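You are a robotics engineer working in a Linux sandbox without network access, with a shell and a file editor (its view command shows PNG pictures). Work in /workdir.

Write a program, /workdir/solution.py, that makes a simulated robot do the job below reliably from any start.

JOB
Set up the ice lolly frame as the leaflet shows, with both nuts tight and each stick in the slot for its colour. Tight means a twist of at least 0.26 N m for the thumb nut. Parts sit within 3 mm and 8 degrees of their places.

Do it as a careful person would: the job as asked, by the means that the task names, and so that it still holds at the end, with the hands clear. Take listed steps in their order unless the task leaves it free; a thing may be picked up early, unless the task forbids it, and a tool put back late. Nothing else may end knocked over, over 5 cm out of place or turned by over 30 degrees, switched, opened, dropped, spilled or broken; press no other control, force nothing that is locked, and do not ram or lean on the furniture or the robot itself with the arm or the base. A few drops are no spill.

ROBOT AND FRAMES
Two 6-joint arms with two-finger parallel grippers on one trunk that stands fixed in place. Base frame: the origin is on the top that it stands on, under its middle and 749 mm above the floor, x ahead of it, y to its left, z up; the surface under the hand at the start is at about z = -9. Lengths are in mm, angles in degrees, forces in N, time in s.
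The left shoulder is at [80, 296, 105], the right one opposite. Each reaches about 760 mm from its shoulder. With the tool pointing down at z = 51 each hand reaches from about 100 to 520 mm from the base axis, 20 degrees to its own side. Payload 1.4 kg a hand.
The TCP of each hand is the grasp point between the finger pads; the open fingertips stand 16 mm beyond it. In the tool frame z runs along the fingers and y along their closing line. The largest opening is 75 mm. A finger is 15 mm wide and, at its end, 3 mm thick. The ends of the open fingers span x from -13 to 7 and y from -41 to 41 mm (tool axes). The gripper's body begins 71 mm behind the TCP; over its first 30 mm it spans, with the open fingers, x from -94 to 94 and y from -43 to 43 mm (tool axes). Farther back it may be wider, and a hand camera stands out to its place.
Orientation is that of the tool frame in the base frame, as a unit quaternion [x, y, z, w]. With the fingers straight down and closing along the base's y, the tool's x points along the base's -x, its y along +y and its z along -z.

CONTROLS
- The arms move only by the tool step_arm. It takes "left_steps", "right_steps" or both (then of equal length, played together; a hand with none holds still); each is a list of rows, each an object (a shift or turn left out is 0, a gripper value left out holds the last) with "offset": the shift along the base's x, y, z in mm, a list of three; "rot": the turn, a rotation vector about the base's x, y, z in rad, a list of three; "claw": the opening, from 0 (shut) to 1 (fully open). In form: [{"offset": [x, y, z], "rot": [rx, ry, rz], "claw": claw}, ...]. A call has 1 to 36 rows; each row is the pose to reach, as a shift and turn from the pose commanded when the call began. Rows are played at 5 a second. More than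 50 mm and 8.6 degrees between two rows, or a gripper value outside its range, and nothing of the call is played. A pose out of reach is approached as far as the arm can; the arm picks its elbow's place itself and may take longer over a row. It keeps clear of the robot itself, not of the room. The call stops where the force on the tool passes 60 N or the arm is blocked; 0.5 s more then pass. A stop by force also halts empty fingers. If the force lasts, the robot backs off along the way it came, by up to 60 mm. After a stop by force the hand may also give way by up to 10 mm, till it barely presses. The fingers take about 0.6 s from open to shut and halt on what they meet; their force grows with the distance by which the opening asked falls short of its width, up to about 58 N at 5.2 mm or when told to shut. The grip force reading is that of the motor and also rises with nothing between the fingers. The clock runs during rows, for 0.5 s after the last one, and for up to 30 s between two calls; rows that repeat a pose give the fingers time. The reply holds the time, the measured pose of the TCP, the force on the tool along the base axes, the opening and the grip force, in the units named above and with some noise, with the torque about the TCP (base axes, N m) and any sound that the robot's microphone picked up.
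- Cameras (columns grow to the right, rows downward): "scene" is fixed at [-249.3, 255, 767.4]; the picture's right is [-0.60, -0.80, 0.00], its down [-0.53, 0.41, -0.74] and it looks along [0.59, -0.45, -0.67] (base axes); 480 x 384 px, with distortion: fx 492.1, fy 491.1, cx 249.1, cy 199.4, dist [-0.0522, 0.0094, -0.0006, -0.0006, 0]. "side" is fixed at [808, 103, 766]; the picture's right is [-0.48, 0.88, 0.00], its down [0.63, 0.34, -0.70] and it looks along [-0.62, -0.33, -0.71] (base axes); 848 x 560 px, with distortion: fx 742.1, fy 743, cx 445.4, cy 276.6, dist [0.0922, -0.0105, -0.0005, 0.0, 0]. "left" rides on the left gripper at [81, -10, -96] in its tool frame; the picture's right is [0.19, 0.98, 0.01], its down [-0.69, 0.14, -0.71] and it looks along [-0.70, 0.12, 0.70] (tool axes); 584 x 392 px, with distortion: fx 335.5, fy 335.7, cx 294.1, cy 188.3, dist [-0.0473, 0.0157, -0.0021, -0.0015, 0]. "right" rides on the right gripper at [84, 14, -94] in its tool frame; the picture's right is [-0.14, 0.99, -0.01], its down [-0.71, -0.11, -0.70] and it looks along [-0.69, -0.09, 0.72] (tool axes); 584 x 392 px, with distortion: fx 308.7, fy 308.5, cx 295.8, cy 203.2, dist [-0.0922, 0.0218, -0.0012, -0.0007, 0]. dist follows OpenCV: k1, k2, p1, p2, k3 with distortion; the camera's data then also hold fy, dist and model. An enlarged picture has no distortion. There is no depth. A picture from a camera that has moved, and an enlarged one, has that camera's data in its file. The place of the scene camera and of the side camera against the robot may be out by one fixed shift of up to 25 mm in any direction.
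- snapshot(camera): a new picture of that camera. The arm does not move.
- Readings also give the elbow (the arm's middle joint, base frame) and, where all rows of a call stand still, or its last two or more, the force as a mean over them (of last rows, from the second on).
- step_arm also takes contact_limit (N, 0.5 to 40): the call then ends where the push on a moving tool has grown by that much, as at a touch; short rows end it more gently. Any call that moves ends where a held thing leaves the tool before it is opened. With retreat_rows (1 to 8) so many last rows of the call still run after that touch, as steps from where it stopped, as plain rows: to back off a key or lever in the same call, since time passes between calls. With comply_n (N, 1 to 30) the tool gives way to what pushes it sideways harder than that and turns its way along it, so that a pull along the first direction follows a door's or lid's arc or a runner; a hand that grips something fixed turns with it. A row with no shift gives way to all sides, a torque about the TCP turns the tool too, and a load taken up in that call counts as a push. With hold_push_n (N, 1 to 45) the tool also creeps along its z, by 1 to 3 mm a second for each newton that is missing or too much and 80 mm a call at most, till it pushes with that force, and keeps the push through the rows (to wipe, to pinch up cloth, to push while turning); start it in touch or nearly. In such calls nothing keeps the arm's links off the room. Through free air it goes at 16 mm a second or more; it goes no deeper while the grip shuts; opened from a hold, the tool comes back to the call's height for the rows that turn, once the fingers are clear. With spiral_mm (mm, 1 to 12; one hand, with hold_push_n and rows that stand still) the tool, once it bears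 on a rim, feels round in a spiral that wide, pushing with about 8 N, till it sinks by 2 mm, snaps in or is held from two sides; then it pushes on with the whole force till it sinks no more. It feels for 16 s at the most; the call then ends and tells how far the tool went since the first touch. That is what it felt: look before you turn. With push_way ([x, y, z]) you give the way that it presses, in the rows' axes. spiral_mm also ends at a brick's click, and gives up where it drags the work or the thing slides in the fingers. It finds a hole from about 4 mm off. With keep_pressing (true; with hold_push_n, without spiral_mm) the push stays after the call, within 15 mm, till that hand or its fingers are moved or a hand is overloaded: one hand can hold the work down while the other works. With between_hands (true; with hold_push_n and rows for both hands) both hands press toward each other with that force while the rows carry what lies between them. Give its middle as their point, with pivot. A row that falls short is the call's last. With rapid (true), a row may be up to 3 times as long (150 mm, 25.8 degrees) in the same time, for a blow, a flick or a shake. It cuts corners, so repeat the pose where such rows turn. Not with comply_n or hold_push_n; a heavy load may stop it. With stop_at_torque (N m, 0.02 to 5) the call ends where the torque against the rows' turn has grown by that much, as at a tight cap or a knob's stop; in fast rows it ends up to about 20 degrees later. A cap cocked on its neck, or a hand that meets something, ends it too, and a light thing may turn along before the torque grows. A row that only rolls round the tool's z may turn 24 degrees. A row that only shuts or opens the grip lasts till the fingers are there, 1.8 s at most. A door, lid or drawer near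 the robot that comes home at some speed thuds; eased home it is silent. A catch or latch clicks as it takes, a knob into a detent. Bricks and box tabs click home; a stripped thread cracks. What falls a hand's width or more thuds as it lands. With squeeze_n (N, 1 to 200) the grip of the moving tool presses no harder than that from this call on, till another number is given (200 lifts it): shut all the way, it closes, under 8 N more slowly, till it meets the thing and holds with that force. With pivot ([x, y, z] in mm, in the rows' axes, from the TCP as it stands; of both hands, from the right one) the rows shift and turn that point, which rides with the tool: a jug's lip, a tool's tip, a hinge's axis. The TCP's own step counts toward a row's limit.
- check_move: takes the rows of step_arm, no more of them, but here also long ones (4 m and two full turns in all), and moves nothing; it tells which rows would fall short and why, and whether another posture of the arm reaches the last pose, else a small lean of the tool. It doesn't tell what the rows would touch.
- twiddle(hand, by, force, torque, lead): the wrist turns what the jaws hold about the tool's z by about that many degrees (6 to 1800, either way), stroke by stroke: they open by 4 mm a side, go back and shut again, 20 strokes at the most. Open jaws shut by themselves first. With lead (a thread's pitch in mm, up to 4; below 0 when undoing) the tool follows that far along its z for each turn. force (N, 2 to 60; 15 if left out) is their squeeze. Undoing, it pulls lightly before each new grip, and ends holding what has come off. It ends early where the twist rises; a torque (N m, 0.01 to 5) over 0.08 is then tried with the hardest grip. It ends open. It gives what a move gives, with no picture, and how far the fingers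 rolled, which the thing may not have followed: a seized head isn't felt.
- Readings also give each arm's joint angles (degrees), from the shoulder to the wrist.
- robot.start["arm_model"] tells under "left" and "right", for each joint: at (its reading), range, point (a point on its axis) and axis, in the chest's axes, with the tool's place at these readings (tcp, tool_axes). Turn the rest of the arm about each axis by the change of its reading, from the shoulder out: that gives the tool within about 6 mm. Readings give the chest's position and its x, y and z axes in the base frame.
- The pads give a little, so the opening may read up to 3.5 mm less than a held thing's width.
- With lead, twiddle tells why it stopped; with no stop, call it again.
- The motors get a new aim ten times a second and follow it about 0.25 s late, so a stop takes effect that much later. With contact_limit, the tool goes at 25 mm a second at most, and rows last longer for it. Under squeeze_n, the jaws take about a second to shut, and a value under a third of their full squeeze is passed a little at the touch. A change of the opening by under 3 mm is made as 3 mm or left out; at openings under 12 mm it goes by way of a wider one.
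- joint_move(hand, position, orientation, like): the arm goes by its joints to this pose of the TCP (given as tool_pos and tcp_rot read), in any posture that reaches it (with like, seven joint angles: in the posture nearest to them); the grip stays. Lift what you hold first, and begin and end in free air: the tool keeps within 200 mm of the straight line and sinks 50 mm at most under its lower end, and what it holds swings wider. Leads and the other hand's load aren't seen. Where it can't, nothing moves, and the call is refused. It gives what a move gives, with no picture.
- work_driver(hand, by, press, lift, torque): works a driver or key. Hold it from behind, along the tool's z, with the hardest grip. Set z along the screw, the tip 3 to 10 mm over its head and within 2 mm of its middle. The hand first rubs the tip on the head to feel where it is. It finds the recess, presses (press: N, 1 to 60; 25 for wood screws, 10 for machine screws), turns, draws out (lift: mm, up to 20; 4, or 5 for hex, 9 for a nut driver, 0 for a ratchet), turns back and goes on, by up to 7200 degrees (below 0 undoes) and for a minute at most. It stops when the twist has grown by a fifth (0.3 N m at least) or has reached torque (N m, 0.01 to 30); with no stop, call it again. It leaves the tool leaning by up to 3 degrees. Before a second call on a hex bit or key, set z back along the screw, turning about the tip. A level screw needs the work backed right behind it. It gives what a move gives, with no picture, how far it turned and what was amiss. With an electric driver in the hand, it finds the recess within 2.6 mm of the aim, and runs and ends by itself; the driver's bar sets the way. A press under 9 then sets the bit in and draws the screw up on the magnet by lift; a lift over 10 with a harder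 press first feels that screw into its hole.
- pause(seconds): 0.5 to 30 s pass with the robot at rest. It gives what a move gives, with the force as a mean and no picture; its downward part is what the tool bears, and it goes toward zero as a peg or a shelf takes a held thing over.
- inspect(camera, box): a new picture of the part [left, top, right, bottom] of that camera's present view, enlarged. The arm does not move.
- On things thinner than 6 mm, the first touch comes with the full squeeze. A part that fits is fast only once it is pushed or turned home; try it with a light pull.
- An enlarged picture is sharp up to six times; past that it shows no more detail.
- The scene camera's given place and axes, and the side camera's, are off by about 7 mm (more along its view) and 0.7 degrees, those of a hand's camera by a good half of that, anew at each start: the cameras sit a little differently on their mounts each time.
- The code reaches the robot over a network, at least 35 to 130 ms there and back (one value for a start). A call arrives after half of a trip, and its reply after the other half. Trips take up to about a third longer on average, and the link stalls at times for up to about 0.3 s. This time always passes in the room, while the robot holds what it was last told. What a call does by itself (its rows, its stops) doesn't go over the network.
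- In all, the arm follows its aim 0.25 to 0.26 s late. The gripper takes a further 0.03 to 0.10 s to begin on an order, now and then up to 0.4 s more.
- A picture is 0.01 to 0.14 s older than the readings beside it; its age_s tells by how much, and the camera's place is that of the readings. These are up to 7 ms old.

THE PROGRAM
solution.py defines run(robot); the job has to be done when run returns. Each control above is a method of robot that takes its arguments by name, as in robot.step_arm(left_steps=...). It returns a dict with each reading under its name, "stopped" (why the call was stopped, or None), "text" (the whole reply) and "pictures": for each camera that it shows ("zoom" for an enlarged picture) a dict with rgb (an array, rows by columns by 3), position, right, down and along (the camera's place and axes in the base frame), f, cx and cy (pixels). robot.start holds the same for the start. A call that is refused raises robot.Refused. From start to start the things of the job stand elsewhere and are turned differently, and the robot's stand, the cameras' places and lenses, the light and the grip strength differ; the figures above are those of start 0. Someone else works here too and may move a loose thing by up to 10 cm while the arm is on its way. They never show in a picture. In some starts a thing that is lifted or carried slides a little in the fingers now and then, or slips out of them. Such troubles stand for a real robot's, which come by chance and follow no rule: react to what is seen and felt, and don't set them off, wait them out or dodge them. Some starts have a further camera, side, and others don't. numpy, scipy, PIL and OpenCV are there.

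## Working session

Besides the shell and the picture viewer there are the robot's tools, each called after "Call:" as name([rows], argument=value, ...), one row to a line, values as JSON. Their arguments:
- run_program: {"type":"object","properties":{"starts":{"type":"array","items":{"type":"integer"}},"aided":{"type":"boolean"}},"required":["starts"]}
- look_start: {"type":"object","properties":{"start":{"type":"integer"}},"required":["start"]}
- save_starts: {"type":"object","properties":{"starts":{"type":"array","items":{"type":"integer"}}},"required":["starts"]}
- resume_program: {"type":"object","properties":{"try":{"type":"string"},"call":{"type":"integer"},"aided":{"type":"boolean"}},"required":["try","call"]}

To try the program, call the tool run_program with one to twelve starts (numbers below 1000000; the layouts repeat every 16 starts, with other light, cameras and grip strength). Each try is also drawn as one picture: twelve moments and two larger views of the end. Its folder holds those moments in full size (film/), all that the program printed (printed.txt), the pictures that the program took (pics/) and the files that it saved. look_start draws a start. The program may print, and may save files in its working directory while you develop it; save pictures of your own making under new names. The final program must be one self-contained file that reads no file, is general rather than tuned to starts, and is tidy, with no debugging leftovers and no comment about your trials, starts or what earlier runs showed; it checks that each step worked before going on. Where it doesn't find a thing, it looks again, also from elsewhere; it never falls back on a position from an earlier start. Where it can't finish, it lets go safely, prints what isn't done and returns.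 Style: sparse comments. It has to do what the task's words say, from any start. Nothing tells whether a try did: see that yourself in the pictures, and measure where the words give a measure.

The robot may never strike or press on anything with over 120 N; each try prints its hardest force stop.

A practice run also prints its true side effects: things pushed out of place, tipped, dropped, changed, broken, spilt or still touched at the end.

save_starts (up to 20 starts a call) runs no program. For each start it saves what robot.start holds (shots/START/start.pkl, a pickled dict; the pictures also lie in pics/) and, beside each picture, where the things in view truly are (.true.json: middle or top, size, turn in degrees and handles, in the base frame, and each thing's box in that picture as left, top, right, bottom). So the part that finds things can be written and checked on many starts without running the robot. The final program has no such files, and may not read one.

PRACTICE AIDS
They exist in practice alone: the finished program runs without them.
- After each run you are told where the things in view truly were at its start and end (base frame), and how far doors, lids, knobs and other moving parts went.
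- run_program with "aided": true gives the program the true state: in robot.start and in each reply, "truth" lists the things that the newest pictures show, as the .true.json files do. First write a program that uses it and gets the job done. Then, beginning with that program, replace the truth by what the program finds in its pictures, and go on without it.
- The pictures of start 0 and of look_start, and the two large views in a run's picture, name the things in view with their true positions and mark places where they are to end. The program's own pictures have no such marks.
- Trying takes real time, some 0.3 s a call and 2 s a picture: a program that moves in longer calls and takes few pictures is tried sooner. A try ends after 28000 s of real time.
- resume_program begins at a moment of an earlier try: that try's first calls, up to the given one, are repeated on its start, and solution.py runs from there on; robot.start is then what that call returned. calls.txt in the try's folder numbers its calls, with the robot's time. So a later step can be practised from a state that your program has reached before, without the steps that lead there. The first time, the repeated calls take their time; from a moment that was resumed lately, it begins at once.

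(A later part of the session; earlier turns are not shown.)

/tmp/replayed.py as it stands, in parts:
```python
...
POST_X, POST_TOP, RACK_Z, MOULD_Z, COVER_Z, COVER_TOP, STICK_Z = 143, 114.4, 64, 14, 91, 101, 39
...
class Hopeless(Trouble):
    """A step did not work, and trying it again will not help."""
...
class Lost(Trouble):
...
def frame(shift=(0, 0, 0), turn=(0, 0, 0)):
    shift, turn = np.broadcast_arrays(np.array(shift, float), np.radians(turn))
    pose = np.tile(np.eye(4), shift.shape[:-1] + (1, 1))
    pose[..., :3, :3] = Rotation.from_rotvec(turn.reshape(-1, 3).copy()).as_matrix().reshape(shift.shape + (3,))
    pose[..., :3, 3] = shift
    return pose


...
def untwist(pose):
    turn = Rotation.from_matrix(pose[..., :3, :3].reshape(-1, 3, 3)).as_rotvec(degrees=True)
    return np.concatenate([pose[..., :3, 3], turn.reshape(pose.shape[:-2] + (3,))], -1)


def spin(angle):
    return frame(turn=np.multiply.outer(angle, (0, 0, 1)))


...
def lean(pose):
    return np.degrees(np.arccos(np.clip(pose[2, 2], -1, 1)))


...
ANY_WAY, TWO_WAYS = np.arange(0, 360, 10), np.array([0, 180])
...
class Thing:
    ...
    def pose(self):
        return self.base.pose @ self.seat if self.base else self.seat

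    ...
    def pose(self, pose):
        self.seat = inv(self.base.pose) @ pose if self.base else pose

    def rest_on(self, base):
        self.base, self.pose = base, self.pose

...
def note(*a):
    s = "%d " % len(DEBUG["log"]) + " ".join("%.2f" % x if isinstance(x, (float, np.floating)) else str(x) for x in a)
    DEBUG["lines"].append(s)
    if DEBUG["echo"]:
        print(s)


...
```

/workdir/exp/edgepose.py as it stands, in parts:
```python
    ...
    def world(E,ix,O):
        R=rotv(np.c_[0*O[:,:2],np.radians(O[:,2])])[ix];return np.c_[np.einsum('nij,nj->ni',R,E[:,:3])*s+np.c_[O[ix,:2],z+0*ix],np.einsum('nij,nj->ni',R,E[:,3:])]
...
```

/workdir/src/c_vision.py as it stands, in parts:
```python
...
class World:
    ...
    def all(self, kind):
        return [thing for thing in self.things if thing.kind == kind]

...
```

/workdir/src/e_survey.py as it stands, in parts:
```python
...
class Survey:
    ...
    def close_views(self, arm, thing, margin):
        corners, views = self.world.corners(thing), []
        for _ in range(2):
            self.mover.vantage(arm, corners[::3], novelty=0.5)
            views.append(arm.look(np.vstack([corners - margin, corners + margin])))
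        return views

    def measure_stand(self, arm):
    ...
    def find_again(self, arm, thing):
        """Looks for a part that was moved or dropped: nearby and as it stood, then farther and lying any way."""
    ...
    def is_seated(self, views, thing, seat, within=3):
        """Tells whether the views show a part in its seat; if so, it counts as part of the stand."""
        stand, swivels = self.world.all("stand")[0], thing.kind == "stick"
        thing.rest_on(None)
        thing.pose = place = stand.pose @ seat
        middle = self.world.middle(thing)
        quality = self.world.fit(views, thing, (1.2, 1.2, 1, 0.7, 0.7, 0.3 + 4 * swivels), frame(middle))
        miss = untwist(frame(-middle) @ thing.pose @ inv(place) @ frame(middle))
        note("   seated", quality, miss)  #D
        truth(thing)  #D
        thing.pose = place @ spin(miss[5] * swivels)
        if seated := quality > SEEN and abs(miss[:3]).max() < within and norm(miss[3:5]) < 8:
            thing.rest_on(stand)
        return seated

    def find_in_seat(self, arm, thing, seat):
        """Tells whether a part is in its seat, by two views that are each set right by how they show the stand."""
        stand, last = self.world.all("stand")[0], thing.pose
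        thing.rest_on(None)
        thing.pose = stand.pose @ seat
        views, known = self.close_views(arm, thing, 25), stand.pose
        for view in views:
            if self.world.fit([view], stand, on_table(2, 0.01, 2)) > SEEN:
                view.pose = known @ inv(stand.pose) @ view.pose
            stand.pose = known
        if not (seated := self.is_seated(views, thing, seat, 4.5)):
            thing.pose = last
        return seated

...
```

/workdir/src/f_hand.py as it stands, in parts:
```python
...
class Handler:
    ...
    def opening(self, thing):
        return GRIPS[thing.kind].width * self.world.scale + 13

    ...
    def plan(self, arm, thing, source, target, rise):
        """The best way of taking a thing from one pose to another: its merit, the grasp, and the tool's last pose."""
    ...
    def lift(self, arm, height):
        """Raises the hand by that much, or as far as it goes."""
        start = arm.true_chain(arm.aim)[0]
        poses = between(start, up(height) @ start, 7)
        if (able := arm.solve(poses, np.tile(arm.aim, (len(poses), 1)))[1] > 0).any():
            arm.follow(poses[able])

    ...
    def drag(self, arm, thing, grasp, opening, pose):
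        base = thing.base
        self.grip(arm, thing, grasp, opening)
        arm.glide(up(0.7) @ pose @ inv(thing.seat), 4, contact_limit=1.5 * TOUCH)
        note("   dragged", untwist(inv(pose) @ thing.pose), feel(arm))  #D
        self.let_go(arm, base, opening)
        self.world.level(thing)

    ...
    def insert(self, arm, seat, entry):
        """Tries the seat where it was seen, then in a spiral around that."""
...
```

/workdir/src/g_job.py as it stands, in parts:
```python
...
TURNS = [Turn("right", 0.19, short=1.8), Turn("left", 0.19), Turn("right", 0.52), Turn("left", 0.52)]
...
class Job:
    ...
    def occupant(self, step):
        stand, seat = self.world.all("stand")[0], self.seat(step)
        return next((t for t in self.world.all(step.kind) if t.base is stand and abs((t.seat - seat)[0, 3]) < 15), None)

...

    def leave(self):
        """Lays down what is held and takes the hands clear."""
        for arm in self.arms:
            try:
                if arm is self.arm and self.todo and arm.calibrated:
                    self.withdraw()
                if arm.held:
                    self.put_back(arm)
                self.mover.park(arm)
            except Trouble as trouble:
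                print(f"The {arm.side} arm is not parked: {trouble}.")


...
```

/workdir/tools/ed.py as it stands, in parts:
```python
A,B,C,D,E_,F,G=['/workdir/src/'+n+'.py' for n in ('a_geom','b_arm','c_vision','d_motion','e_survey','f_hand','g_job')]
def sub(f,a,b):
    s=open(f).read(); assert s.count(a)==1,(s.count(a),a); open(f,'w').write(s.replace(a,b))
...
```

```bash
cd /workdir && cat src/b_arm.py; diff /tmp/src_bak4/g_job.py src/g_job.py; diff /tmp/src_bak4/f_hand.py src/f_hand.py;  diff /tmp/src_bak4/e_survey.py src/e_survey.py
```

```text
# ---------------------------------------------------------------- arms

JOINTS = [0, 1, 3, 4, 5, 6]
TOUCH = 11
# By how many degrees each joint gives way to 1 N m.
GIVE = np.array([0.3, 0.24, 0.24, 6, 6, 6])
# Spread of the arm's errors: joint zeros, sag, play by direction, play by load, camera, base, five links.
SPREAD = np.array([[1, 1, 1, 3, 3, 3], [0.01, 0.15, 0.15, 0.7, 0.7, 0.7], [0.04] * 6, [0.001, 0.03, 0.001, 0.1, 0.1, 0.1],
                   [3, 3, 3, 0.3, 0.3, 0.3], [7, 4, 9, 0.5, 1, 0.3]] + [[0.4, 0.4, 0.4, 0.08, 0.08, 0.08]] * 5).ravel()


class Arm:
    def __init__(self, robot, side):
        self.robot, self.side = robot, side
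        start = robot.start
        model, chest = start["arm_model"][side], np.array(start["chest position"])
        self.zero, self.limits = np.array(model["at"])[JOINTS], np.array(model["range"])[JOINTS].T
        self.points = np.array(model["point"])[JOINTS] + chest
        axes = np.array(model["axis"])[JOINTS]
        self.axes = axes / norm(axes, axis=1, keepdims=True)
        self.tool_zero = axes_frame(model["tcp"] + chest, model["tool_axes"])
        self.errors = np.zeros(SPREAD.size)
        self.calibrated = False
        self.q, self.play = self.zero.copy(), np.zeros(6)
        self.held = self.held_width = self.gripped = None
        self.read(start)
        self.aim, self.doubt = self.q.copy(), 0
        self.lens = robot.snapshot(camera=side)["pictures"][side]
        self.mount = inv(self.chain(self.q)[0]) @ picture_pose(self.lens)

    def chain(self, q, links=None):
        """Tool pose, joint axes and joint points for one posture or many."""
        turns = frame(turn=(q - self.zero)[..., None] * self.axes)
        if links is not None:
            turns = twist(links) @ turns
        turns[..., :3, 3] += self.points - (turns[..., :3, :3] @ self.points[..., None])[..., 0]
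        for i in range(1, 6):
            turns[..., i, :, :] = turns[..., i - 1, :, :] @ turns[..., i, :, :]
        axes, points = ((turns[..., :3, :3] @ v[..., None])[..., 0] for v in (self.axes, self.points))
        return turns[..., 5, :, :] @ self.tool_zero, axes, points + turns[..., :3, 3]

    def loads(self, q):
        """Rough gravity torque at each joint, in N m."""
        tool, axes, points = self.chain(q)
        centres = (points + np.roll(points, -1, -2)) / 2
        centres[..., 5, :] = carry(tool, [(-30, 0, -95)])[..., 0, :]
        weights = np.triu(np.tile([0, 15, 10, 4.5, 4, 8], (6, 1))) / 1000
        moments = weights @ centres - weights.sum(1)[:, None] * points
        return (np.cross(moments, (0, 0, -1)) * axes).sum(-1)

    def true_chain(self, q, play=0, errors=None):
        e = (self.errors if errors is None else errors).reshape(-1, 6)
        load = self.loads(q)
        return self.chain(q + e[0] + e[1] * load + e[2] * play + e[3] * np.tanh(load / 0.05), e[5:])

    def eye(self, errors=None):
        return self.mount @ twist((self.errors if errors is None else errors)[24:30])

    @property
    def pose(self):
        return self.true_chain(self.q, self.play)[0]

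    def solve(self, poses, q=None, chain=None, rounds=14):
        """Joint angles for tool poses, and how far they stay within their limits."""
        chain = chain or self.true_chain
        if q is None:
            q = np.zeros(poses.shape[:-2] + (6,)) + (0, 15, 70, 65, 90, 0)
            q[..., 0] = heading(carry(poses, [(-44, 0, -165)])[..., 0, :] - self.points[0]) * np.sign(self.axes[0, 2])
            tool, axes, _ = chain(q)
            sense = np.sign((axes[..., 5, :] * tool[..., :3, 2]).sum(-1))
            q[..., 5] = sense * heading((inv(tool) @ poses)[..., :3, 0])
        for _ in range(rounds):
            tool, axes, points = chain(q)
            miss = np.concatenate([(poses - tool)[..., :3, 3] / 5, untwist(poses @ inv(tool))[..., 3:]], -1)
            slope = np.concatenate([np.radians(np.cross(axes, tool[..., None, :3, 3] - points)) / 5, axes], -1)
            step = np.linalg.solve(slope @ slope.swapaxes(-1, -2) + 1e-4 * np.eye(6), slope @ miss[..., None])[..., 0]
            q = q + step / np.maximum(1, abs(step).max(-1, keepdims=True) / 25)
            if abs(miss).max() < 0.01:
                break
        q[..., 5] = (q[..., 5] + 180) % 360 - 180
        room = np.minimum(q - self.limits[0], self.limits[1] - q).min(-1)
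        return q, np.where(norm(miss, axis=-1) < 0.1, room, -99)

    def read(self, reply):
        self.reply = reply  #D
        angles = np.array(reply[f"{self.side}_joint angles"])[JOINTS]
        turn = Rotation.from_quat(reply[f"{self.side}_tcp_rot"]).as_rotvec(degrees=True)
        pose = frame(reply[f"{self.side}_tool_pos"], turn)
        pose = pose @ frame(turn=untwist(inv(pose) @ self.chain(angles)[0])[3:] / 2)
        self.reach(self.solve(pose, angles, self.chain)[0])
        self.width = reply[f"{self.side}_gripper_width"]
        self.squeezing = reply[f"{self.side}_grasp_force"] > 5 or self.width < 3
        self.force, self.torque = reply[f"{self.side}_ft_force"][2], reply[f"{self.side}_ft_torque"][2]

    def reach(self, q):
        self.play = np.clip(self.play + (q - self.q) / 0.15, -1, 1)
        self.q = q

    def run(self, path, width=None, **options):
        """Plays joint postures as rows; tells whether a limit on force or torque ended them early."""
        path = np.atleast_2d(path)
        widths = np.broadcast_to(width, len(path))
        for done in range(0, len(path), 36):
            part, origin = path[done:done + 36], self.chain(self.aim)[0]
            rows = []
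            for pose, opening in zip(self.chain(part)[0], widths[done:]):
                row = {"offset": (pose - origin)[:3, 3].tolist(), "rot": np.radians(untwist(pose @ inv(origin))[3:]).tolist()}
                rows.append(row if opening is None else dict(row, claw=float(np.clip(opening / 75, 0, 1))))
            try:
                reply = self.robot.step_arm(**{f"{self.side}_steps": rows}, **options)
            except self.robot.Refused as refusal:
                raise Trouble(f"a move was refused ({refusal})") from refusal
            short = "out of reach" in reply["text"]
            if not reply["stopped"]:
                for q in part[:-1]:
                    self.reach(np.where(abs(q - part[-1]) > 0.5, q, self.q))
            self.read(reply)
            self.aim = part[-1]
            if reply["stopped"] or short:
                self.aim, self.doubt = self.q.copy(), self.doubt + 0.5
            note("OUT OF REACH", self.pose[:3, 3]) if short else 0  #D
            note("stopped", self.side, reply["stopped"]) if reply["stopped"] else 0  #D
            if self.held and (self.width < 0.5 * self.held_width or "left the tool" in str(reply["stopped"])):
                raise Lost(self.release(None))
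            if reply["stopped"]:
                if options.keys() & {"contact_limit", "stop_at_torque"}:
                    return True
                raise Trouble(f"the {self.side} arm was {reply['stopped']}")
        return False

    def trim(self):
        """A stop leaves the commanded pose a little uncertain; where free moves end tells it again."""
        self.doubt /= 1 + self.doubt
        self.aim = self.aim + self.doubt * (self.q - self.aim)

    def release(self, base):
        thing, self.held = self.held, None
        thing.rest_on(base)
        return thing

    def sweep(self, a, b, step=32, turn=7.5):
        """Postures from a to b, without a, close enough to be rows."""
        tools = self.chain(np.linspace(a, b, 9))[0]
        moves = untwist(inv(tools[:-1]) @ tools[1:])
        n = int(8 * max(norm(moves[:, :3], axis=1).max() / step, norm(moves[:, 3:], axis=1).max() / turn)) + 1
        return np.linspace(a, b, n + 1)[1:]

    def follow(self, poses, width=None, **options):
        path, room = self.solve(poses, np.tile(self.aim, (len(poses), 1)))
        if room.min() < -2:
            raise Trouble(f"the {self.side} arm does not reach")
        return self.run(np.clip(path, *self.limits), width, **options)

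    def glide(self, pose, step=8, width=None, **options):
        return self.follow(between(self.true_chain(self.aim)[0], pose, step), width, **options)

    def approach(self, pose):
        """Glides to a pose with care. A stop that does not recur on the spot was only the joints' friction."""
        stops = []
        while self.glide(pose, 5, contact_limit=TOUCH + 2.5 * min(len(stops), 3)):
            stops.append(self.pose[:3, 3])
            if len(stops) > 2 and norm(stops[-1] - stops[-3]) < 3:
                raise Blocked(f"the {self.side} hand met something")

    def settle(self, pose, points, within, tries, height_weight=0.4):
        """Comes down to a pose afresh until the given points of the tool lie where it puts them."""
        lag = np.zeros(6)
        for attempt in range(tries):
            miss = (carry(pose, points) - carry(self.pose, points)) * (1, 1, height_weight)
            if norm(miss, axis=1).max() < within * (1 + attempt / tries):
                break
            lag += np.clip(untwist(inv(self.pose) @ self.true_chain(self.aim)[0]), -3, 3)
            self.follow(up(np.array([1.5, 0])) @ pose @ twist(lag / (attempt + 3)))
        note("   settle", attempt, (carry(pose, points) - carry(self.pose, points)).ravel())  #D

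    def bear_down(self, pose, forces, roll=0):
        """Aims past a pose so that the soft joints press straight down there with each force in turn, and twist by the roll."""
        q, room = self.solve(pose, self.q)
        if room < -2:
            raise Trouble(f"the {self.side} arm does not reach")
        tool, axes, points = self.chain(q)
        levers = np.cross(axes, points - tool[:3, 3])[:, 2] / 1000
        path = q + np.outer(forces, GIVE * levers) - roll * GIVE / GIVE[5] * axes[:, 2]
        self.run(np.clip(path, self.limits[0] + 0.5, self.limits[1] - 0.5))

    def jaws(self, width, force=200):
        self.run([self.aim] * 3, width, squeeze_n=force)

    def look(self, points=None, zoom=5.5):
        """An undistorted picture of the whole view, or one enlarged around the points."""
        size = np.array(self.lens["rgb"].shape[1::-1])
        middle, half = size / 2, size / 2
        if points is not None:
            local = carry(inv(self.pose @ self.eye()), points)
            flat = np.clip(local[:, :2] / np.maximum(local[:, 2:], 10), -1.2, 1.2)
            flat *= 1 + self.lens.get("dist", [0])[0] * (flat ** 2).sum(1, keepdims=True)
            pixels = np.clip(flat * self.lens["f"] + (self.lens["cx"], self.lens["cy"]), 0, size)
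            half = half * np.clip(((np.ptp(pixels, axis=0) + 24) / size).max(), 1 / zoom, 1)
            middle = np.clip((pixels.min(0) + pixels.max(0)) / 2, half, size - half)
        box = np.round([*middle - half, *middle + half]).astype(int).tolist()
        return View(self.robot.inspect(camera=self.side, box=box)["pictures"]["zoom"], self)


def axes_frame(position, axes):
    return frame(position, Rotation.from_matrix(np.array(axes).T).as_rotvec(degrees=True))


def picture_pose(picture):
    return axes_frame(picture["position"], [picture[axis] for axis in ("right", "down", "along")])
15a16
>     """The sticks come twice: when all are in, each is looked at once more."""
21c22
<             *[Step("stick", colour, x, STICK_Z, COVER_TOP) for colour, x in zip(colours, PLACES)]]
---
>             *[Step("stick", colour, x, STICK_Z, COVER_TOP) for colour, x in zip(colours, PLACES)] * 2]
142,144c143,145
<     def is_filled(self, step):
<         stand = self.world.all("stand")[0]
<         return any(t.base is stand and abs((t.seat - self.seat(step))[0, 3]) < 15 for t in self.world.all(step.kind))
---
>     def occupant(self, step):
>         stand, seat = self.world.all("stand")[0], self.seat(step)
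>         return next((t for t in self.world.all(step.kind) if t.base is stand and abs((t.seat - seat)[0, 3]) < 15), None)
190c191
<                 elif not self.is_filled(step):
---
>                 elif not (thing := self.occupant(step)):
191a193,194
>                 elif not (attempt or self.survey.find_in_seat(self.arm, thing, self.seat(step))):
>                     raise Lost(thing)
223c226,227
<         left = Counter("tightening of the nuts" if step in TURNS else step.kind for step in job.todo if step not in TURNS[:-1])
---
>         left = Counter("tightening of the nuts" if step in TURNS else step.kind
>                        for step in dict.fromkeys(job.todo) if step not in TURNS[:-1])
204c204,205
<         self.lift(arm, 45)
---
>         in_cover = thing.kind == "stick" and abs(thing.pose[2, 3] - STICK_Z) < 10
>         self.lift(arm, 75 if in_cover else 45)
399c400,401
<             if gave or means[-1] > torque or angle > 10 and max(readings[-2:]) < 0.14:
---
>             # The torque also dips where the pads slip over a rib, so only a nut that was never stiff counts as free.
>             if gave or means[-1] > torque or angle > 10 and max(readings[-2:]) < 0.14 and max(means) < STIFF:
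210c210
<             guesses = [t.source for t in world.all(thing.kind)]
---
>             guesses = [last] + [t.source for t in world.all(thing.kind)]
```

```bash
cd /workdir && ls runs | tail -14 && ls runs/052* | head -30 && head -60 runs/052*/log.txt 2>/dev/null | cut -c1-220; cat tools/ed.py; cat exp/one.py; cat build.py
```

```text
044_start208
044_start209
045_start202
051_start202
051_start308
051_start313
051_start320
051_start323
051_start343
051_start353
051_start357
051_start377
051_start385
052_start320
calls.txt
film
film.png
log.pkl
notes.txt
pics
printed.txt
solution.py
state_733.pkl
state_758.pkl
A,B,C,D,E_,F,G=['/workdir/src/'+n+'.py' for n in ('a_geom','b_arm','c_vision','d_motion','e_survey','f_hand','g_job')]
def sub(f,a,b):
    s=open(f).read(); assert s.count(a)==1,(s.count(a),a); open(f,'w').write(s.replace(a,b))
def cut(f,a,b,new):
    s=open(f).read(); i=s.index(a); j=s.index(b,i) if b else len(s); open(f,'w').write(s[:i]+new+s[j:])


# ---- practice only: stop after the first step
_do1 = Job.do
def _do_one(self, step):
    _do1(self, step)
    del self.todo[1:]
Job.do = _do_one
import glob, sys, base64
def source(final=False, extra=(), state=None):
    s = "".join(open(f).read() for f in sorted(glob.glob("/workdir/src/*.py")))
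    if final:
        return "".join(l for l in s.splitlines(True) if not l.rstrip().endswith("#D"))
    dev = open("/workdir/tools/dev.py").read()
    if state:
        dev = dev.replace("STATE = None  # STATE", "import base64\nSTATE = pickle and [pickle.loads(base64.b64decode(x)) for x in %r]" % [base64.b64encode(open(f, "rb").read()) for f in state])
    return s + "".join(open(f).read() for f in extra) + dev
if __name__ == "__main__":
    st = [a for a in sys.argv[1:] if a.endswith(".pkl")]
    open("/workdir/solution.py", "w").write(source("final" in sys.argv, [a for a in sys.argv[1:] if a.endswith(".py")], st))
```

```bash
cd /workdir && head -70 runs/052_start320/notes.txt | cut -c1-230; echo; tail -75 runs/051_start320/notes.txt | cut -c1-200
```

```text
4 CHECKPOINT 733
4 STEP Step(kind='stick', colour='green', x=np.float64(105.0), z=39, entry=101) [0.0, 0.56]
4 pick green stick right [ 331.16 -449.51    5.81   -0.46   -0.08   93.71] tilt 20.00
6    sight green stick 0.96 [-0.22 -0.45 -0.98  0.43 -0.36 -1.28]
8    sight green stick 0.94 [ 0.59  0.17 -0.27  0.16  0.02  0.05]
10    sight green stick 0.97 [ 0.25 -0.31  0.42 -0.09 -0.01 -0.05]
11    settle 1 [-0.89  0.31  0.02 -0.89  0.29  0.04]
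12    shut 13.00 [-0.01  0.13  0.29 -0.08  0.06  0.12] [ 0.08 -0.03  0.12 -0.02 -0.02 -0.03]
14    hold green stick 13.00 [0.97 0.94 0.92] [ 0.44  0.04  0.04 -0.26 -0.09 -0.03] 
16    hold green stick 13.00 [0.96 0.94 0.92] [-0.26  0.05 -0.11 -0.27 -0.12  0.15] 
17    stand 0.62 [ 0.67 -0.22  0.33  0.    0.    0.01] [0.04 0.1  0.14 0.02 0.02 0.02]
18   attempt 0
20    hold green stick 13.00 [0.96 0.93 0.92] [ 0.24 -1.04  0.59 -0.23 -0.06  0.03] 
23    settle 2 [-0.83 -0.11  1.24 -0.83 -0.11  1.24]
25    hold green stick 12.60 [0.95 0.85 0.84] [ 0.17 -0.02  0.5  -0.25  0.02 -0.13] 
25    entered [  0.15   0.46 -13.11   0.15   0.46 -13.11] [ 3.1  -1.2   2.8  -0.02  0.08 -0.01]
26    down [-0.12 -0.13 -0.72  0.04  0.16 -0.04] [ 2.    0.2   2.   -0.01  0.09  0.03]
29    seated 0.96 [ 1.08 -0.61 -1.21 -0.03  0.35 -0.2 ]
29       TRUE green stick [343.0, -317.0, 77.0] -92.00 tilt 0 [29.0, 126.0] off [ 2.8  3.1 -8.2] stand [([346.0, -218.0, 46.0], -91.0)]
29 CHECKPOINT 758
35    seated 0.33 [-4.12  1.96 -0.61  0.7  -0.18  0.36]
35       TRUE green stick [348.0, -127.0, 77.0] -92.00 tilt 1 [28.0, 125.0] off [  6.6 -12.6  -8.8] stand [([346.0, -218.0, 46.0], -91.0)]
35 TROUBLE Lost the green stick is not where it should be
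42 again green stick 120 7 [0.76]
48    close 0.86 [ 343.04 -129.38   34.83    0.77    0.13   87.89]
48       TRUE green stick [348.0, -127.0, 77.0] -92.00 tilt 1 [28.0, 125.0] off [ 4.4  2.8 -6.2] stand [([346.0, -218.0, 46.0], -91.0)]
48 STEP Step(kind='stick', colour='green', x=np.float64(-105.0), z=39, entry=101) [0.0, 0.04]
48 pick green stick right [ 343.04 -129.38   34.83    0.77    0.13   87.89] tilt 52.00
50    sight green stick 0.98 [ 1.35 -1.96  2.11 -0.48 -0.53 -0.07]
52    sight green stick 0.94 [-0.32  0.1   0.01 -0.1   0.06 -0.48]
54    sight green stick 0.78 [-0.64  0.69 -0.51  0.11  0.66 -0.28]
54    settle 0 [0.11 0.14 0.01 0.11 0.07 0.01]
55    shut 13.00 [ 0.6  -0.26  0.4  -0.65  0.01  0.46] [ 0.09 -1.33  0.04  0.09 -0.13 -0.04]
57    hold green stick 13.70 [0.47 0.35 0.28] [2.06 0.8  1.17 1.23 0.02 0.25] 
58 short [ 43.1  -10.73 113.48  38.25 118.3   37.06] [ 43.04 -11.12 112.59  35.94 122.82  32.91] t: 1329.1
left_tool_pos: [180.6, 443.3, 270.3]
left_tcp_rot: [-0.404, 0.864, 0.126, 0.274]
left_ft_force: [0.1, -0.7, -0.7]
left_ft_torque: [-0.01, 0.03, 0.01]
left_gripper_width: 0.0
left_grasp_force
58 TROUBLE Trouble the right arm fell short
60 OUT OF REACH [255.6  -66.57 210.33]
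60 short [42.19  3.38 82.85 88.29 90.66 98.91] [ 42.71  -0.98  91.79  83.95  80.66 110.6 ] t: 1336.4
left_tool_pos: [180.6, 443.2, 270.3]
left_tcp_rot: [-0.404, 0.864, 0.126, 0.274]
left_ft_force: [0.8, -0.5, 0.5]
left_ft_torque: [0.01, 0.0, -0.01]
left_gripper_width: 0.0
left_grasp_force: 
60 TROUBLE Trouble the right arm fell short
62 short [ 35.29 -14.71  99.5   68.53  88.69  78.23] [ 35.08 -15.42  99.35  62.41  89.21  78.11] t: 1341.1
left_tool_pos: [180.6, 443.2, 270.3]
left_tcp_rot: [-0.404, 0.864, 0.126, 0.274]
left_ft_force: [0.1, 0.7, -0.5]
left_ft_torque: [0.01, -0.03, -0.01]
left_gripper_width: 0.0
left_grasp_force
62 TROUBLE Trouble the right arm fell short
64 short [-22.36 -18.   140.82  58.05  40.25  64.28] [-26.44  -8.32 142.16  65.66  62.18  53.71] t: 1346.6
left_tool_pos: [180.6, 443.2, 270.3]
left_tcp_rot: [-0.404, 0.864, 0.126, 0.274]
left_ft_force: [0.8, 0.0, 0.0]
left_ft_torque: [0.03, 0.0, -0.04]
left_gripper_width: 0.0
left_grasp_force: 4
64 TROUBLE Trouble the right arm fell short
67 stopped right stopped in row 9 (right hand): the force on the tool passed its limit at 74 N (the readings are from after the stop); the commanded pose is now the measured one
67 TROUBLE Trouble the right arm was stopped in row 9 (right hand): the force on the tool passed its limit at 74 N (the readings are from after the stop); the commanded pose is now the measured one
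70 stopped right stopped in row 8 (right hand): the force on the tool passed its limit at 71 N (the readings are from after the stop); the commanded pose is now the measured one

663 STEP Step(kind='stick', colour='red', x=np.float64(21.0), z=39, entry=101) [0.0, 0.64]
663 pick red stick right [ 232.05 -454.03    5.81    0.03    0.24   91.22] tilt 20.00
665    sight red stick 0.95 [ 0.21 -1.09 -0.2  -0.05 -0.21  1.15]
667    sight red stick 0.91 [ 0.22  0.55 -0.66 -0.01  0.01  0.11]
669    sight red stick 0.91 [-0.04  0.47  0.18  0.03 -0.   -0.09]
670    settle 1 [0.81 0.27 0.79 0.82 0.21 0.76]
671    shut 13.00 [ 0.47  0.06  0.49 -0.01  0.15  0.16] [-0.37 -0.03  0.03  0.    0.   -0.03]
673    hold red stick 13.00 [0.9  0.87 0.86] [ 0.68  0.12  0.75  0.3  -0.01  0.11] 
675    hold red stick 13.00 [0.93 0.89 0.88] [ 1.06 -0.07  0.26  0.25 -0.1   0.06] 
676    stand 0.95 [ 0.5  -0.36 -0.21 -0.    0.    0.  ] [0.04 0.1  0.13 0.02 0.02 0.02]
677   attempt 0
679    hold red stick 13.00 [0.95 0.92 0.9 ] [ 0.93 -0.21  0.24  0.14 -0.05 -0.01] 
680    settle 0 [-0.15  0.53 -0.25 -0.15  0.53 -0.25]
682    hold red stick 12.60 [0.94 0.85 0.83] [ 0.81 -0.24  0.17  0.12  0.01 -0.03] 
682    entered [ -0.69   0.96 -13.58  -0.69   0.96 -13.58] [ 1.    1.2   1.9  -0.01  0.01  0.02]
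683    down [-0.71  0.11 -0.39  0.55  0.02 -0.05] [-0.3  -0.5  -0.7   0.   -0.04  0.03]
686    seated 0.96 [ 1.79 -0.79 -1.1  -0.07  0.45 -0.16]
686       TRUE red stick [346.0, -237.0, 77.0] -91.00 tilt 0 [29.0, 126.0] off [ 2.2  2.8 -7.8] stand [([346.0, -218.0, 46.0], -91.0)]
686 CHECKPOINT 686
686 STEP Step(kind='stick', colour='yellow', x=np.float64(63.0), z=39, entry=101) [0.0, 0.59]
686 pick yellow stick right [ 363.42 -447.72    5.81    0.02    0.04   92.71] tilt 20.00
688    sight yellow stick 0.95 [-0.72 -1.06 -0.63  0.14  0.02 -0.28]
690    sight yellow stick 0.95 [-0.08  0.41 -0.49 -0.05  0.07 -0.11]
692    sight yellow stick 0.97 [ 0.41 -0.16  0.19 -0.04  0.04  0.31]
692    settle 0 [ 0.2   0.11 -0.37  0.2   0.07 -0.38]
693    shut 13.00 [ 0.31 -0.14  0.33 -0.11  0.07  0.29] [-0.76  0.47  0.47  0.02  0.05  0.04]
695    hold yellow stick 13.00 [0.94 0.84 0.81] [-0.17 -0.29  0.12 -0.08 -0.01 -0.25] 
697    hold yellow stick 12.60 [0.94 0.91 0.89] [ 0.03 -0.12  0.15  0.13 -0.04 -0.2 ] 
698    stand 0.94 [ 0.06  0.58 -0.1   0.   -0.   -0.  ] [0.04 0.09 0.13 0.02 0.02 0.02]
699   attempt 0
701    hold yellow stick 12.60 [0.95 0.91 0.88] [ 0.52 -0.14  0.06  0.25 -0.11 -0.04] 
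703    settle 1 [ 0.17 -0.14  0.16  0.17 -0.14  0.16]
704 stopped right stopped in row 6 (right hand): the force on the tool changed by as much as was asked; the commanded pose now lies on the row's line, as far along as the tool got
705    hold yellow stick 12.60 [0.94 0.85 0.83] [-0.11 -0.09  0.15  0.16 -0.   -0.16] 
705    entered [ 0.23  1.9  -0.6   0.23  1.9  -0.6 ] [-2.2  -0.2  -1.3  -0.02  0.06  0.04]
705   attempt 1
707    hold yellow stick 12.60 [0.94 0.91 0.89] [-0.37 -0.21  0.01  0.19 -0.06 -0.08] 
711    settle 3 [-0.03  0.3  -0.47 -0.03  0.3  -0.47]
712 stopped right stopped in row 7 (right hand): the force on the tool changed by as much as was asked; the commanded pose now lies on the row's line, as far along as the tool got
713    hold yellow stick 12.60 [0.93 0.84 0.82] [ 0.16 -0.22  0.54  0.06  0.02 -0.05] 
713    entered [-0.03  0.45 -0.48 -0.03  0.45 -0.48] [-2.5  -0.6  -1.4  -0.04  0.04  0.03]
713   attempt 2
715    hold yellow stick 12.60 [0.93 0.9  0.88] [ 0.11 -0.07  0.27  0.08 -0.09  0.07] 
716    settle 0 [0.01 0.43 0.77 0.01 0.43 0.77]
717 stopped right stopped in row 5 (right hand): the force on the tool changed by as much as was asked; the commanded pose now lies on the row's line, as far along as the tool got
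718    hold yellow stick 12.60 [0.93 0.84 0.82] [-0.01 -0.21  0.06  0.06 -0.03 -0.11] 
718    entered [-0.61  0.89 -0.49 -0.61  0.89 -0.49] [-1.9  -0.6  -1.6  -0.03  0.06  0.04]
718   attempt 3
720    hold yellow stick 12.60 [0.93 0.89 0.88] [-0.19 -0.18 -0.18  0.12 -0.08 -0.04] 
723    settle 2 [-0.87  0.05  0.28 -0.87  0.05  0.28]
725    hold yellow stick 12.60 [0.95 0.86 0.83] [-0.26 -0.14 -0.15  0.08 -0.01 -0.22] 
725    entered [ -0.94  -1.06 -12.28  -0.94  -1.06 -12.28] [ 1.8   0.5   1.2  -0.03  0.   -0.04]
726    down [-0.04  0.47 -0.89  0.1   0.2  -0.28] [ 0.3   0.9   3.4  -0.01  0.06 -0.09]
729    seated 0.97 [ 1.01  0.27 -0.5   0.09  0.18 -0.1 ]
729       TRUE yellow stick [344.0, -277.0, 77.0] -92.00 tilt 0 [29.0, 126.0] off [ 2.8  2.2 -8.5] stand [([346.0, -218.0, 46.0], -91.0)]
729 CHECKPOINT 729
729 STEP Step(kind='stick', colour='green', x=np.float64(105.0), z=39, entry=101) [0.0, 0.56]
729 pick green stick right [ 331.16 -449.51    5.81   -0.46   -0.08   93.71] tilt 20.00
731    sight green stick 0.97 [ 0.17 -0.32 -1.04  0.45 -0.32 -1.25]
733    sight green stick 0.96 [ 0.47 -0.25 -0.21  0.17 -0.04  0.15]
735    sight green stick 0.95 [-0.26  0.04  0.61 -0.09 -0.   -0.01]
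737    settle 2 [-0.12 -0.84  0.61 -0.12 -0.81  0.62]
738    shut 13.00 [ 0.24  0.64  0.68  0.04 -0.01 -0.1 ] [-0.24  0.16  0.26  0.02 -0.01  0.  ]
740    hold green stick 13.00 [0.95 0.92 0.9 ] [-0.41  0.15 -0.26 -0.54 -0.1   0.26] 
742    hold green stick 13.00 [0.96 0.94 0.92] [-0.4  -0.49 -0.01 -0.43 -0.12  0.35] 
743    stand 0.64 [0.18 0.13 0.34 0.   0.   0.  ] [0.04 0.09 0.13 0.02 0.02 0.02]
744   attempt 0
746    hold green stick 13.00 [0.95 0.92 0.91] [-0.52 -0.24 -0.26 -0.52 -0.15  0.24] 
747    settle 0 [-0.4  -0.27  0.28 -0.4  -0.27  0.28]
749    hold green stick 12.60 [0.96 0.87 0.85] [-0.68 -0.06 -0.04 -0.42  0.    0.13] 
749    entered [ -0.24   0.41 -11.74  -0.24   0.41 -11.74] [ 2.8   0.6   1.3  -0.02  0.08 -0.01]
750    down [-0.66  0.18 -0.15  0.19 -0.04 -0.28] [ 2.4   1.    0.2  -0.02  0.04  0.  ]
753    seated 0.96 [ 1.23 -1.06 -1.28 -0.14  0.3   0.26]
753       TRUE green stick [343.0, -318.0, 77.0] -91.00 tilt 0 [29.0, 126.0] off [ 3.   3.  -8.2] stand [([346.0, -218.0, 46.0], -91.0)]
754 real 2591.77 cpu 126.16
```

View /workdir/runs/051_start320/film.png

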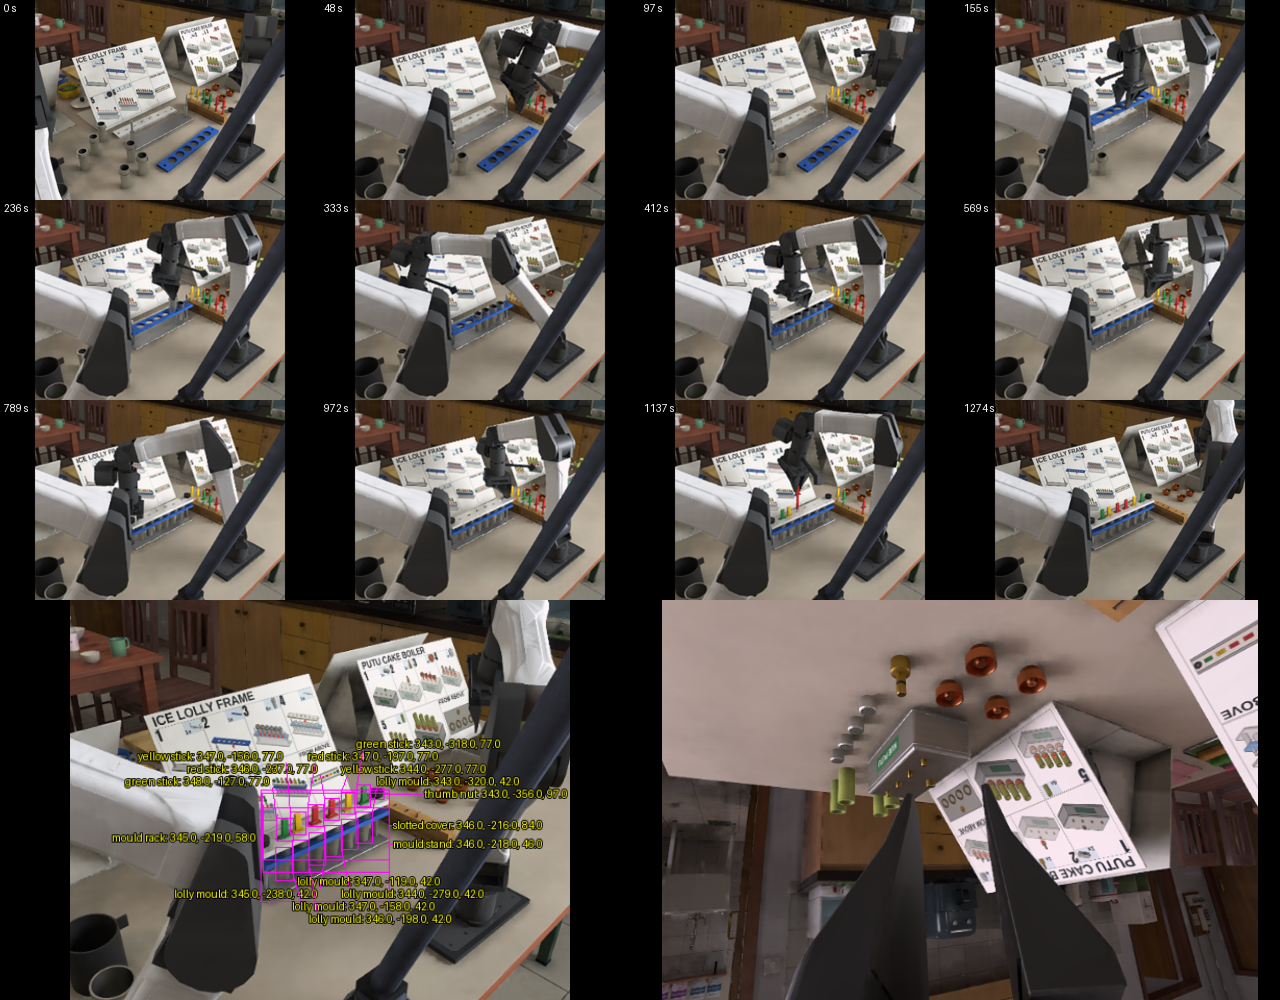

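```bash
cd /workdir && cat tools/dev.py | head -120; grep -n "class Trouble" -A22 src/a_geom.py; grep -n "class Thing" -A40 src/a_geom.py
```

```text
import pickle, time, traceback, sys
np.set_printoptions(precision=2, suppress=True, linewidth=250)
DEBUG = dict(lines=[], log=[], snaps=[], echo=False)


def note(*a):
    s = "%d " % len(DEBUG["log"]) + " ".join("%.2f" % x if isinstance(x, (float, np.floating)) else str(x) for x in a)
    DEBUG["lines"].append(s)
    if DEBUG["echo"]:
        print(s)


def report():
    w = DEBUG["world"]
    note("scale", "%.4f" % w.scale, w.scale * 312)
    for t in w.things:
        note("  at", t, untwist(t.pose))
    for a in DEBUG["arms"]:
        note("  cal", a.side, a.errors[:36])


def feel(arm):
    r = arm.reply
    return np.r_[r.get(f"{arm.side}_mean force", r[f"{arm.side}_ft_force"]), r[f"{arm.side}_ft_torque"]]


def truth(thing):
    r = DEBUG["log"][-1][2]
    c = [t for t in r.get("truth", []) if t["name"].endswith(thing.kind)]
    st = [t for t in r.get("truth", []) if t["name"].endswith("stand")]
    if c:
        mid = DEBUG["world"].corners(thing)
        mid = (mid.min(0) + mid.max(0)) / 2
        t = min(c, key=lambda t: norm(t["centre"] - mid))
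        note("      TRUE", t["name"], t["centre"], t["yaw"], "tilt", t["tilt"], t["foot_top_z"], "off", (t["centre"] - mid).round(1), "stand", [(t["centre"], t["yaw"]) for t in st])


def checkpoint():
    w, arms = DEBUG["world"], DEBUG["arms"]
    bases = [None] + arms + w.things
    state = dict(scale=w.scale, things=[(t.kind, t.colour, t.seat, bases.index(t.base)) for t in w.things],
                 arms=[{k: getattr(a, k) for k in ("errors", "calibrated", "aim", "play", "q", "mount", "width", "gripped")} for a in arms],
                 start=dict(next((r for n, k, r in DEBUG["log"][::-1] if n == "step_arm" and isinstance(r, dict)), DEBUG["start"]), arm_model=DEBUG["start"]["arm_model"]),
                 extra={k: v for k, v in vars(w).items() if k in ("clutter", "vacant")}, order=[s.colour for s in DEBUG["job"].todo[-6:]], left=len(DEBUG["job"].todo), bench=DEBUG["job"].bench, arm=arms.index(DEBUG["job"].arm))
    if not DEBUG["echo"]:
        state["call"] = len(DEBUG["log"]) + (STATE["call"] if STATE else 0)
        pickle.dump(state, open("state_%d.pkl" % state["call"], "wb"))
        note("CHECKPOINT", state["call"])


STATE = None  # STATE


def restore():
    if STATE is None:
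        return False
    w, arms = DEBUG["world"], DEBUG["arms"]
    w.scale = STATE["scale"]
    vars(w).update(STATE["extra"])
    job = DEBUG["job"]
    job.arm, job.bench = arms[STATE["arm"]], STATE.get("bench", frame((210, -185, 0), (0, 0, -80)))
    job.todo = steps(([None] * 6 + STATE["order"])[-6:])[-STATE.get("left", 20 - STATE.get("done", sum(t[3] > 0 for t in STATE["things"]))):]
    w.things = [Thing(k, seat, c) for k, c, seat, _ in STATE["things"]]
    bases = [None] + arms + w.things
    for t, (*_, b) in zip(w.things, STATE["things"]):
        t.base = bases[b]
        if t.base in arms:
            t.base.held = t
    if job.todo[0] in TURNS[2:]:
        min(w.all("nut"), key=lambda t: t.seat[0, 3]).stiff = True
    for a, d in zip(arms, STATE["arms"]):
        vars(a).update(d)
        a.width = 0
        DEBUG["mover"].blanks[a] = a.look()
        a.width = d["width"]
    return True


class Logged:
    def __init__(s, robot):
        s.r, s.start, s.Refused = robot, STATE["start"] if STATE else robot.start, robot.Refused
        DEBUG["start"] = s.start

    def __getattr__(s, n):
        def f(**k):
            try:
                r = getattr(s.r, n)(**k)
            except s.Refused as e:
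                DEBUG["log"].append((n, k, str(e)))
                note("REFUSED", n, str(e))
                raise
            q = dict(r, pictures={c: {a: b for a, b in p.items() if a != "rgb"} for c, p in r["pictures"].items()})
            DEBUG["log"].append((n, k, q))
            for l in r["text"].split("\n"):
                if any(w in l for w in ("sound", "hear", "thud", "crack", "microphone", "click")):
                    note("SOUND", l[:100])
            return r
        return f


_view_init, _fit = View.__init__, World.fit


def _init(self, picture, arm):
    _view_init(self, picture, arm)
    self.call = len(DEBUG["log"])


def _fit2(self, views, thing, *a, **k):
    q = _fit(self, views, thing, *a, **k)
    for v in views:
        e = self.outline(v, thing)
        DEBUG["snaps"].append((v.call, len(DEBUG["log"]), str(thing), q, np.float32(v.project(e[:, :3])[0]), np.float16(v.agreement(e, 2))))
    return q


View.__init__, World.fit, _run = _init, _fit2, run

31:class Trouble(Exception):
32-    """A step did not work."""
33-
34-
35-class Hopeless(Trouble):
36-    """A step did not work, and trying it again will not help."""
37-
38-
39-class Blocked(Trouble):
40-    """The hand met something on its way."""
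41-
42-
43-class Lost(Trouble):
44-    def __init__(self, thing):
45-        super().__init__(f"the {thing} is not where it should be")
46-        self.thing = thing
47-
48-
49-# ---------------------------------------------------------------- geometry
50-
51-def frame(shift=(0, 0, 0), turn=(0, 0, 0)):
52-    shift, turn = np.broadcast_arrays(np.array(shift, float), np.radians(turn))
53-    pose = np.tile(np.eye(4), shift.shape[:-1] + (1, 1))
243:class Thing:
244-    """A part. Its seat is its pose on its base: a hand, the stand, or None for the table. Its source is where it was gripped."""
245-
246-    def __init__(self, kind, pose, colour=None):
247-        self.kind, self.colour, self.base, self.seat, self.source = kind, colour, None, pose, pose
248-        self.solids, self.marks = SHAPES[kind]
249-        self.stiff = False
250-
251-    @property
252-    def pose(self):
253-        return self.base.pose @ self.seat if self.base else self.seat
254-
255-    @pose.setter
256-    def pose(self, pose):
257-        self.seat = inv(self.base.pose) @ pose if self.base else pose
258-
259-    def rest_on(self, base):
260-        self.base, self.pose = base, self.pose
261-
262-    def __str__(self):
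263-        return f"{self.colour} {self.kind}" if self.colour else self.kind
264-
265-
266-# Cross-sections of a finger: tool z, its far edge in tool x, its thickness.
267-FINGER = ((16, -6, 3), (-5, -24, 7), (-25, -41, 12), (-40, -54, 18), (-56, -97, 26), (-65, -97, 26))
268-
269-
270-def finger_corners(width, side, sections):
271-    return [(x, side * (width / 2 + y), z) for z, far, thick in sections for x in (far, 7) for y in (0, thick)]
272-
273-
274-def hand_solids(width):
275-    fingers = [Solid(finger_corners(width, side, part)) for side in (-1, 1) for part in (FINGER[:4], FINGER[3:])]
276-    return fingers + [block(53, max(45, width / 2 + 28), -95, -62, x=-45)]
277-
278-
279-def hand_balls(width, camera):
280-    """The hand's surface as rows of centre and radius, in the tool frame."""
281-    heights, fars, thicks = np.array(FINGER[::-1]).T
282-    balls = []
283-    for z in (16, 12, 8, 3, -3, -10, -18, -27, -36, -46, -56):
```

```bash
cd /workdir && export OMP_NUM_THREADS=1 && cat > exp/slide.py <<'EOF'


# ---- practice only: try to slide a displaced stick back
def _install(self, step):
    loose = [t for t in self.world.all("stick") if not t.base and t.pose[2, 3] > 25]
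    if not loose:
        return _install0(self, step)
    thing, arm, handler, stand, seat = loose[0], self.arm, self.handler, self.world.all("stand")[0], self.seat(step)
    for k in range(3):
        target = stand.pose @ seat
        target = min(target @ spin(TWO_WAYS), key=lambda p: abs(untwist(inv(p) @ thing.pose)[5]))
        merit, grasp, _ = handler.plan(arm, thing, thing.pose, target, 10)
        note("SLIDE", merit, untwist(inv(target) @ thing.pose))
        handler.drag(arm, thing, grasp, handler.opening(thing), target)
        self.survey.measure_stand(arm)
        if self.survey.find_in_seat(arm, thing, seat):
            return
        self.survey.find_again(arm, thing)
    raise Hopeless("slide failed")
_install0 = Job.install
Job.install = _install
EOF
python3 build.py /tmp/s320.pkl exp/slide.py
```

```text
(no output)
```

Call:
resume_program(try="051_start320", call=729, aided=true)

```text
start 320: the program ran to its end; ended at 1485 s after 170 calls; force stops 0; side effects: none; picture: runs/053_start320/film.png
truly, at the start (base frame, mm): mould stand middle [349.0, -218.0, 46.0], turned -89.0 degrees; mould rack middle [203.0, -227.0, -4.0], turned -84.0 degrees; slotted cover middle [434.0, -215.0, -4.0], turned -90.0 degrees; lolly mould middle [214.0, -19.0, 28.0], turned -81.0 degrees; green stick middle [303.0, -448.0, 45.0], turned -87.0 degrees; lolly mould middle [349.0, 108.0, 28.0], turned -114.0 degrees; yellow stick middle [368.0, -445.0, 45.0], turned -87.0 degrees; lolly mould middle [285.0, -28.0, 28.0], turned -116.0 degrees; red stick middle [237.0, -452.0, 45.0], turned -87.0 degrees; lolly mould middle [205.0, 52.0, 28.0], turned -73.0 degrees; red stick middle [270.0, -450.0, 45.0], turned -87.0 degrees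; lolly mould middle [444.0, -14.0, 28.0], turned -90.0 degrees; yellow stick middle [401.0, -443.0, 45.0], turned -87.0 degrees; lolly mould middle [394.0, 45.0, 28.0], turned -108.0 degrees; green stick middle [335.0, -446.0, 45.0], turned -87.0 degrees; thumb nut middle [378.0, -523.0, -1.0], turned -75.0 degrees
truly, at the end (base frame, mm): mould stand middle [347.0, -207.0, 46.0], turned -93.0 degrees; mould rack middle [347.0, -209.0, 58.0], turned -93.0 degrees; slotted cover middle [347.0, -206.0, 84.0], turned -93.0 degrees; lolly mould middle [342.0, -309.0, 42.0], turned -89.0 degrees; green stick middle [351.0, -117.0, 77.0], turned -93.0 degrees; lolly mould middle [351.0, -109.0, 42.0], turned -116.0 degrees; yellow stick middle [344.0, -266.0, 77.0], turned -93.0 degrees; lolly mould middle [344.0, -268.0, 42.0], turned -115.0 degrees; red stick middle [347.0, -226.0, 77.0], turned -93.0 degrees; lolly mould middle [346.0, -228.0, 42.0], turned -75.0 degrees; red stick middle [349.0, -186.0, 77.0], turned -93.0 degrees; lolly mould middle [349.0, -147.0, 42.0], turned -96.0 degrees; yellow stick middle [350.0, -146.0, 77.0], turned -93.0 degrees; lolly mould middle [348.0, -188.0, 42.0], turned -104.0 degrees; green stick middle [343.0, -307.0, 77.0], turned -93.0 degrees; thumb nut middle [341.0, -346.0, 97.0], turned -69.0 degrees
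Stopped: slide failed. Not done: stick (6).
```

```bash
cd /workdir && export OMP_NUM_THREADS=1 && python3 - <<'EOF'
import sys; sys.path.insert(0,'tools')
from ed import *
sub(F,'''        in_cover = thing.kind == "stick" and abs(thing.pose[2, 3] - STICK_Z) < 10
        self.lift(arm, 75 if in_cover else 45)
''','''        self.lift(arm, 45)
''')
sub(E_,'''        thing.rest_on(None)
        thing.pose = stand.pose @ seat
        views, known = self.close_views(arm, thing, 25), stand.pose
''','''        thing.pose = stand.pose @ seat
        views, known = self.close_views(arm, thing, 25), stand.pose
        thing.rest_on(None)
''')
sub(G,'''        stand, seat = self.world.all("stand")[0], self.seat(step)
        return next((t for t in self.world.all(step.kind) if t.base is stand and abs((t.seat - seat)[0, 3]) < 15), None)
''','''        seated = (thing for thing in self.world.all(step.kind) if thing.base in self.world.all("stand"))
        return next((thing for thing in seated if abs((thing.seat - self.seat(step))[0, 3]) < 15), None)

    def review(self, thing, seat):
        """Makes sure that a part is still in its seat."""
        if not self.survey.find_in_seat(self.arm, thing, seat):
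            self.survey.measure_stand(self.arm)
            if not self.survey.find_in_seat(self.arm, thing, seat):
                raise Lost(thing)
''')
sub(G,'''                elif not (attempt or self.survey.find_in_seat(self.arm, thing, self.seat(step))):
                    raise Lost(thing)
''','''                elif not attempt:
                    self.review(thing, self.seat(step))
''')
sub(G,'''            self.survey.find_again(arm, thing)
        self.missing = None
''','''            self.survey.find_again(arm, thing)
            # Pulling on a stick that is wedged in the cover would lift the whole frame.
            if thing.kind == "stick" and lean(thing.pose) < 10 and abs(thing.pose[2, 3] - STICK_Z) < 12:
                raise Hopeless(f"the {thing} is wedged beside its slot")
        self.missing = None
''')
sub(G,'''    def leave(self):
''','''    def undone(self):
        parts = Counter(step.kind for step in dict.fromkeys(self.todo) if step not in TURNS and not self.occupant(step))
        return [f"{kind} ({count})" for kind, count in parts.items()] + ["tightening of the nuts"] * (TURNS[-1] in self.todo)

    def leave(self):
''')
sub(G,'''        left = Counter("tightening of the nuts" if step in TURNS else step.kind
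                       for step in dict.fromkeys(job.todo) if step not in TURNS[:-1])
        print(f"Stopped: {trouble}. Not done: {', '.join(f'{name} ({count})' for name, count in left.items())}.")
''','''        print(f"Stopped: {trouble}. Not done: {', '.join(job.undone()) or 'the last look at the sticks'}.")
''')
EOF
python3 build.py /tmp/s320.pkl
```

```text
(no output)
```

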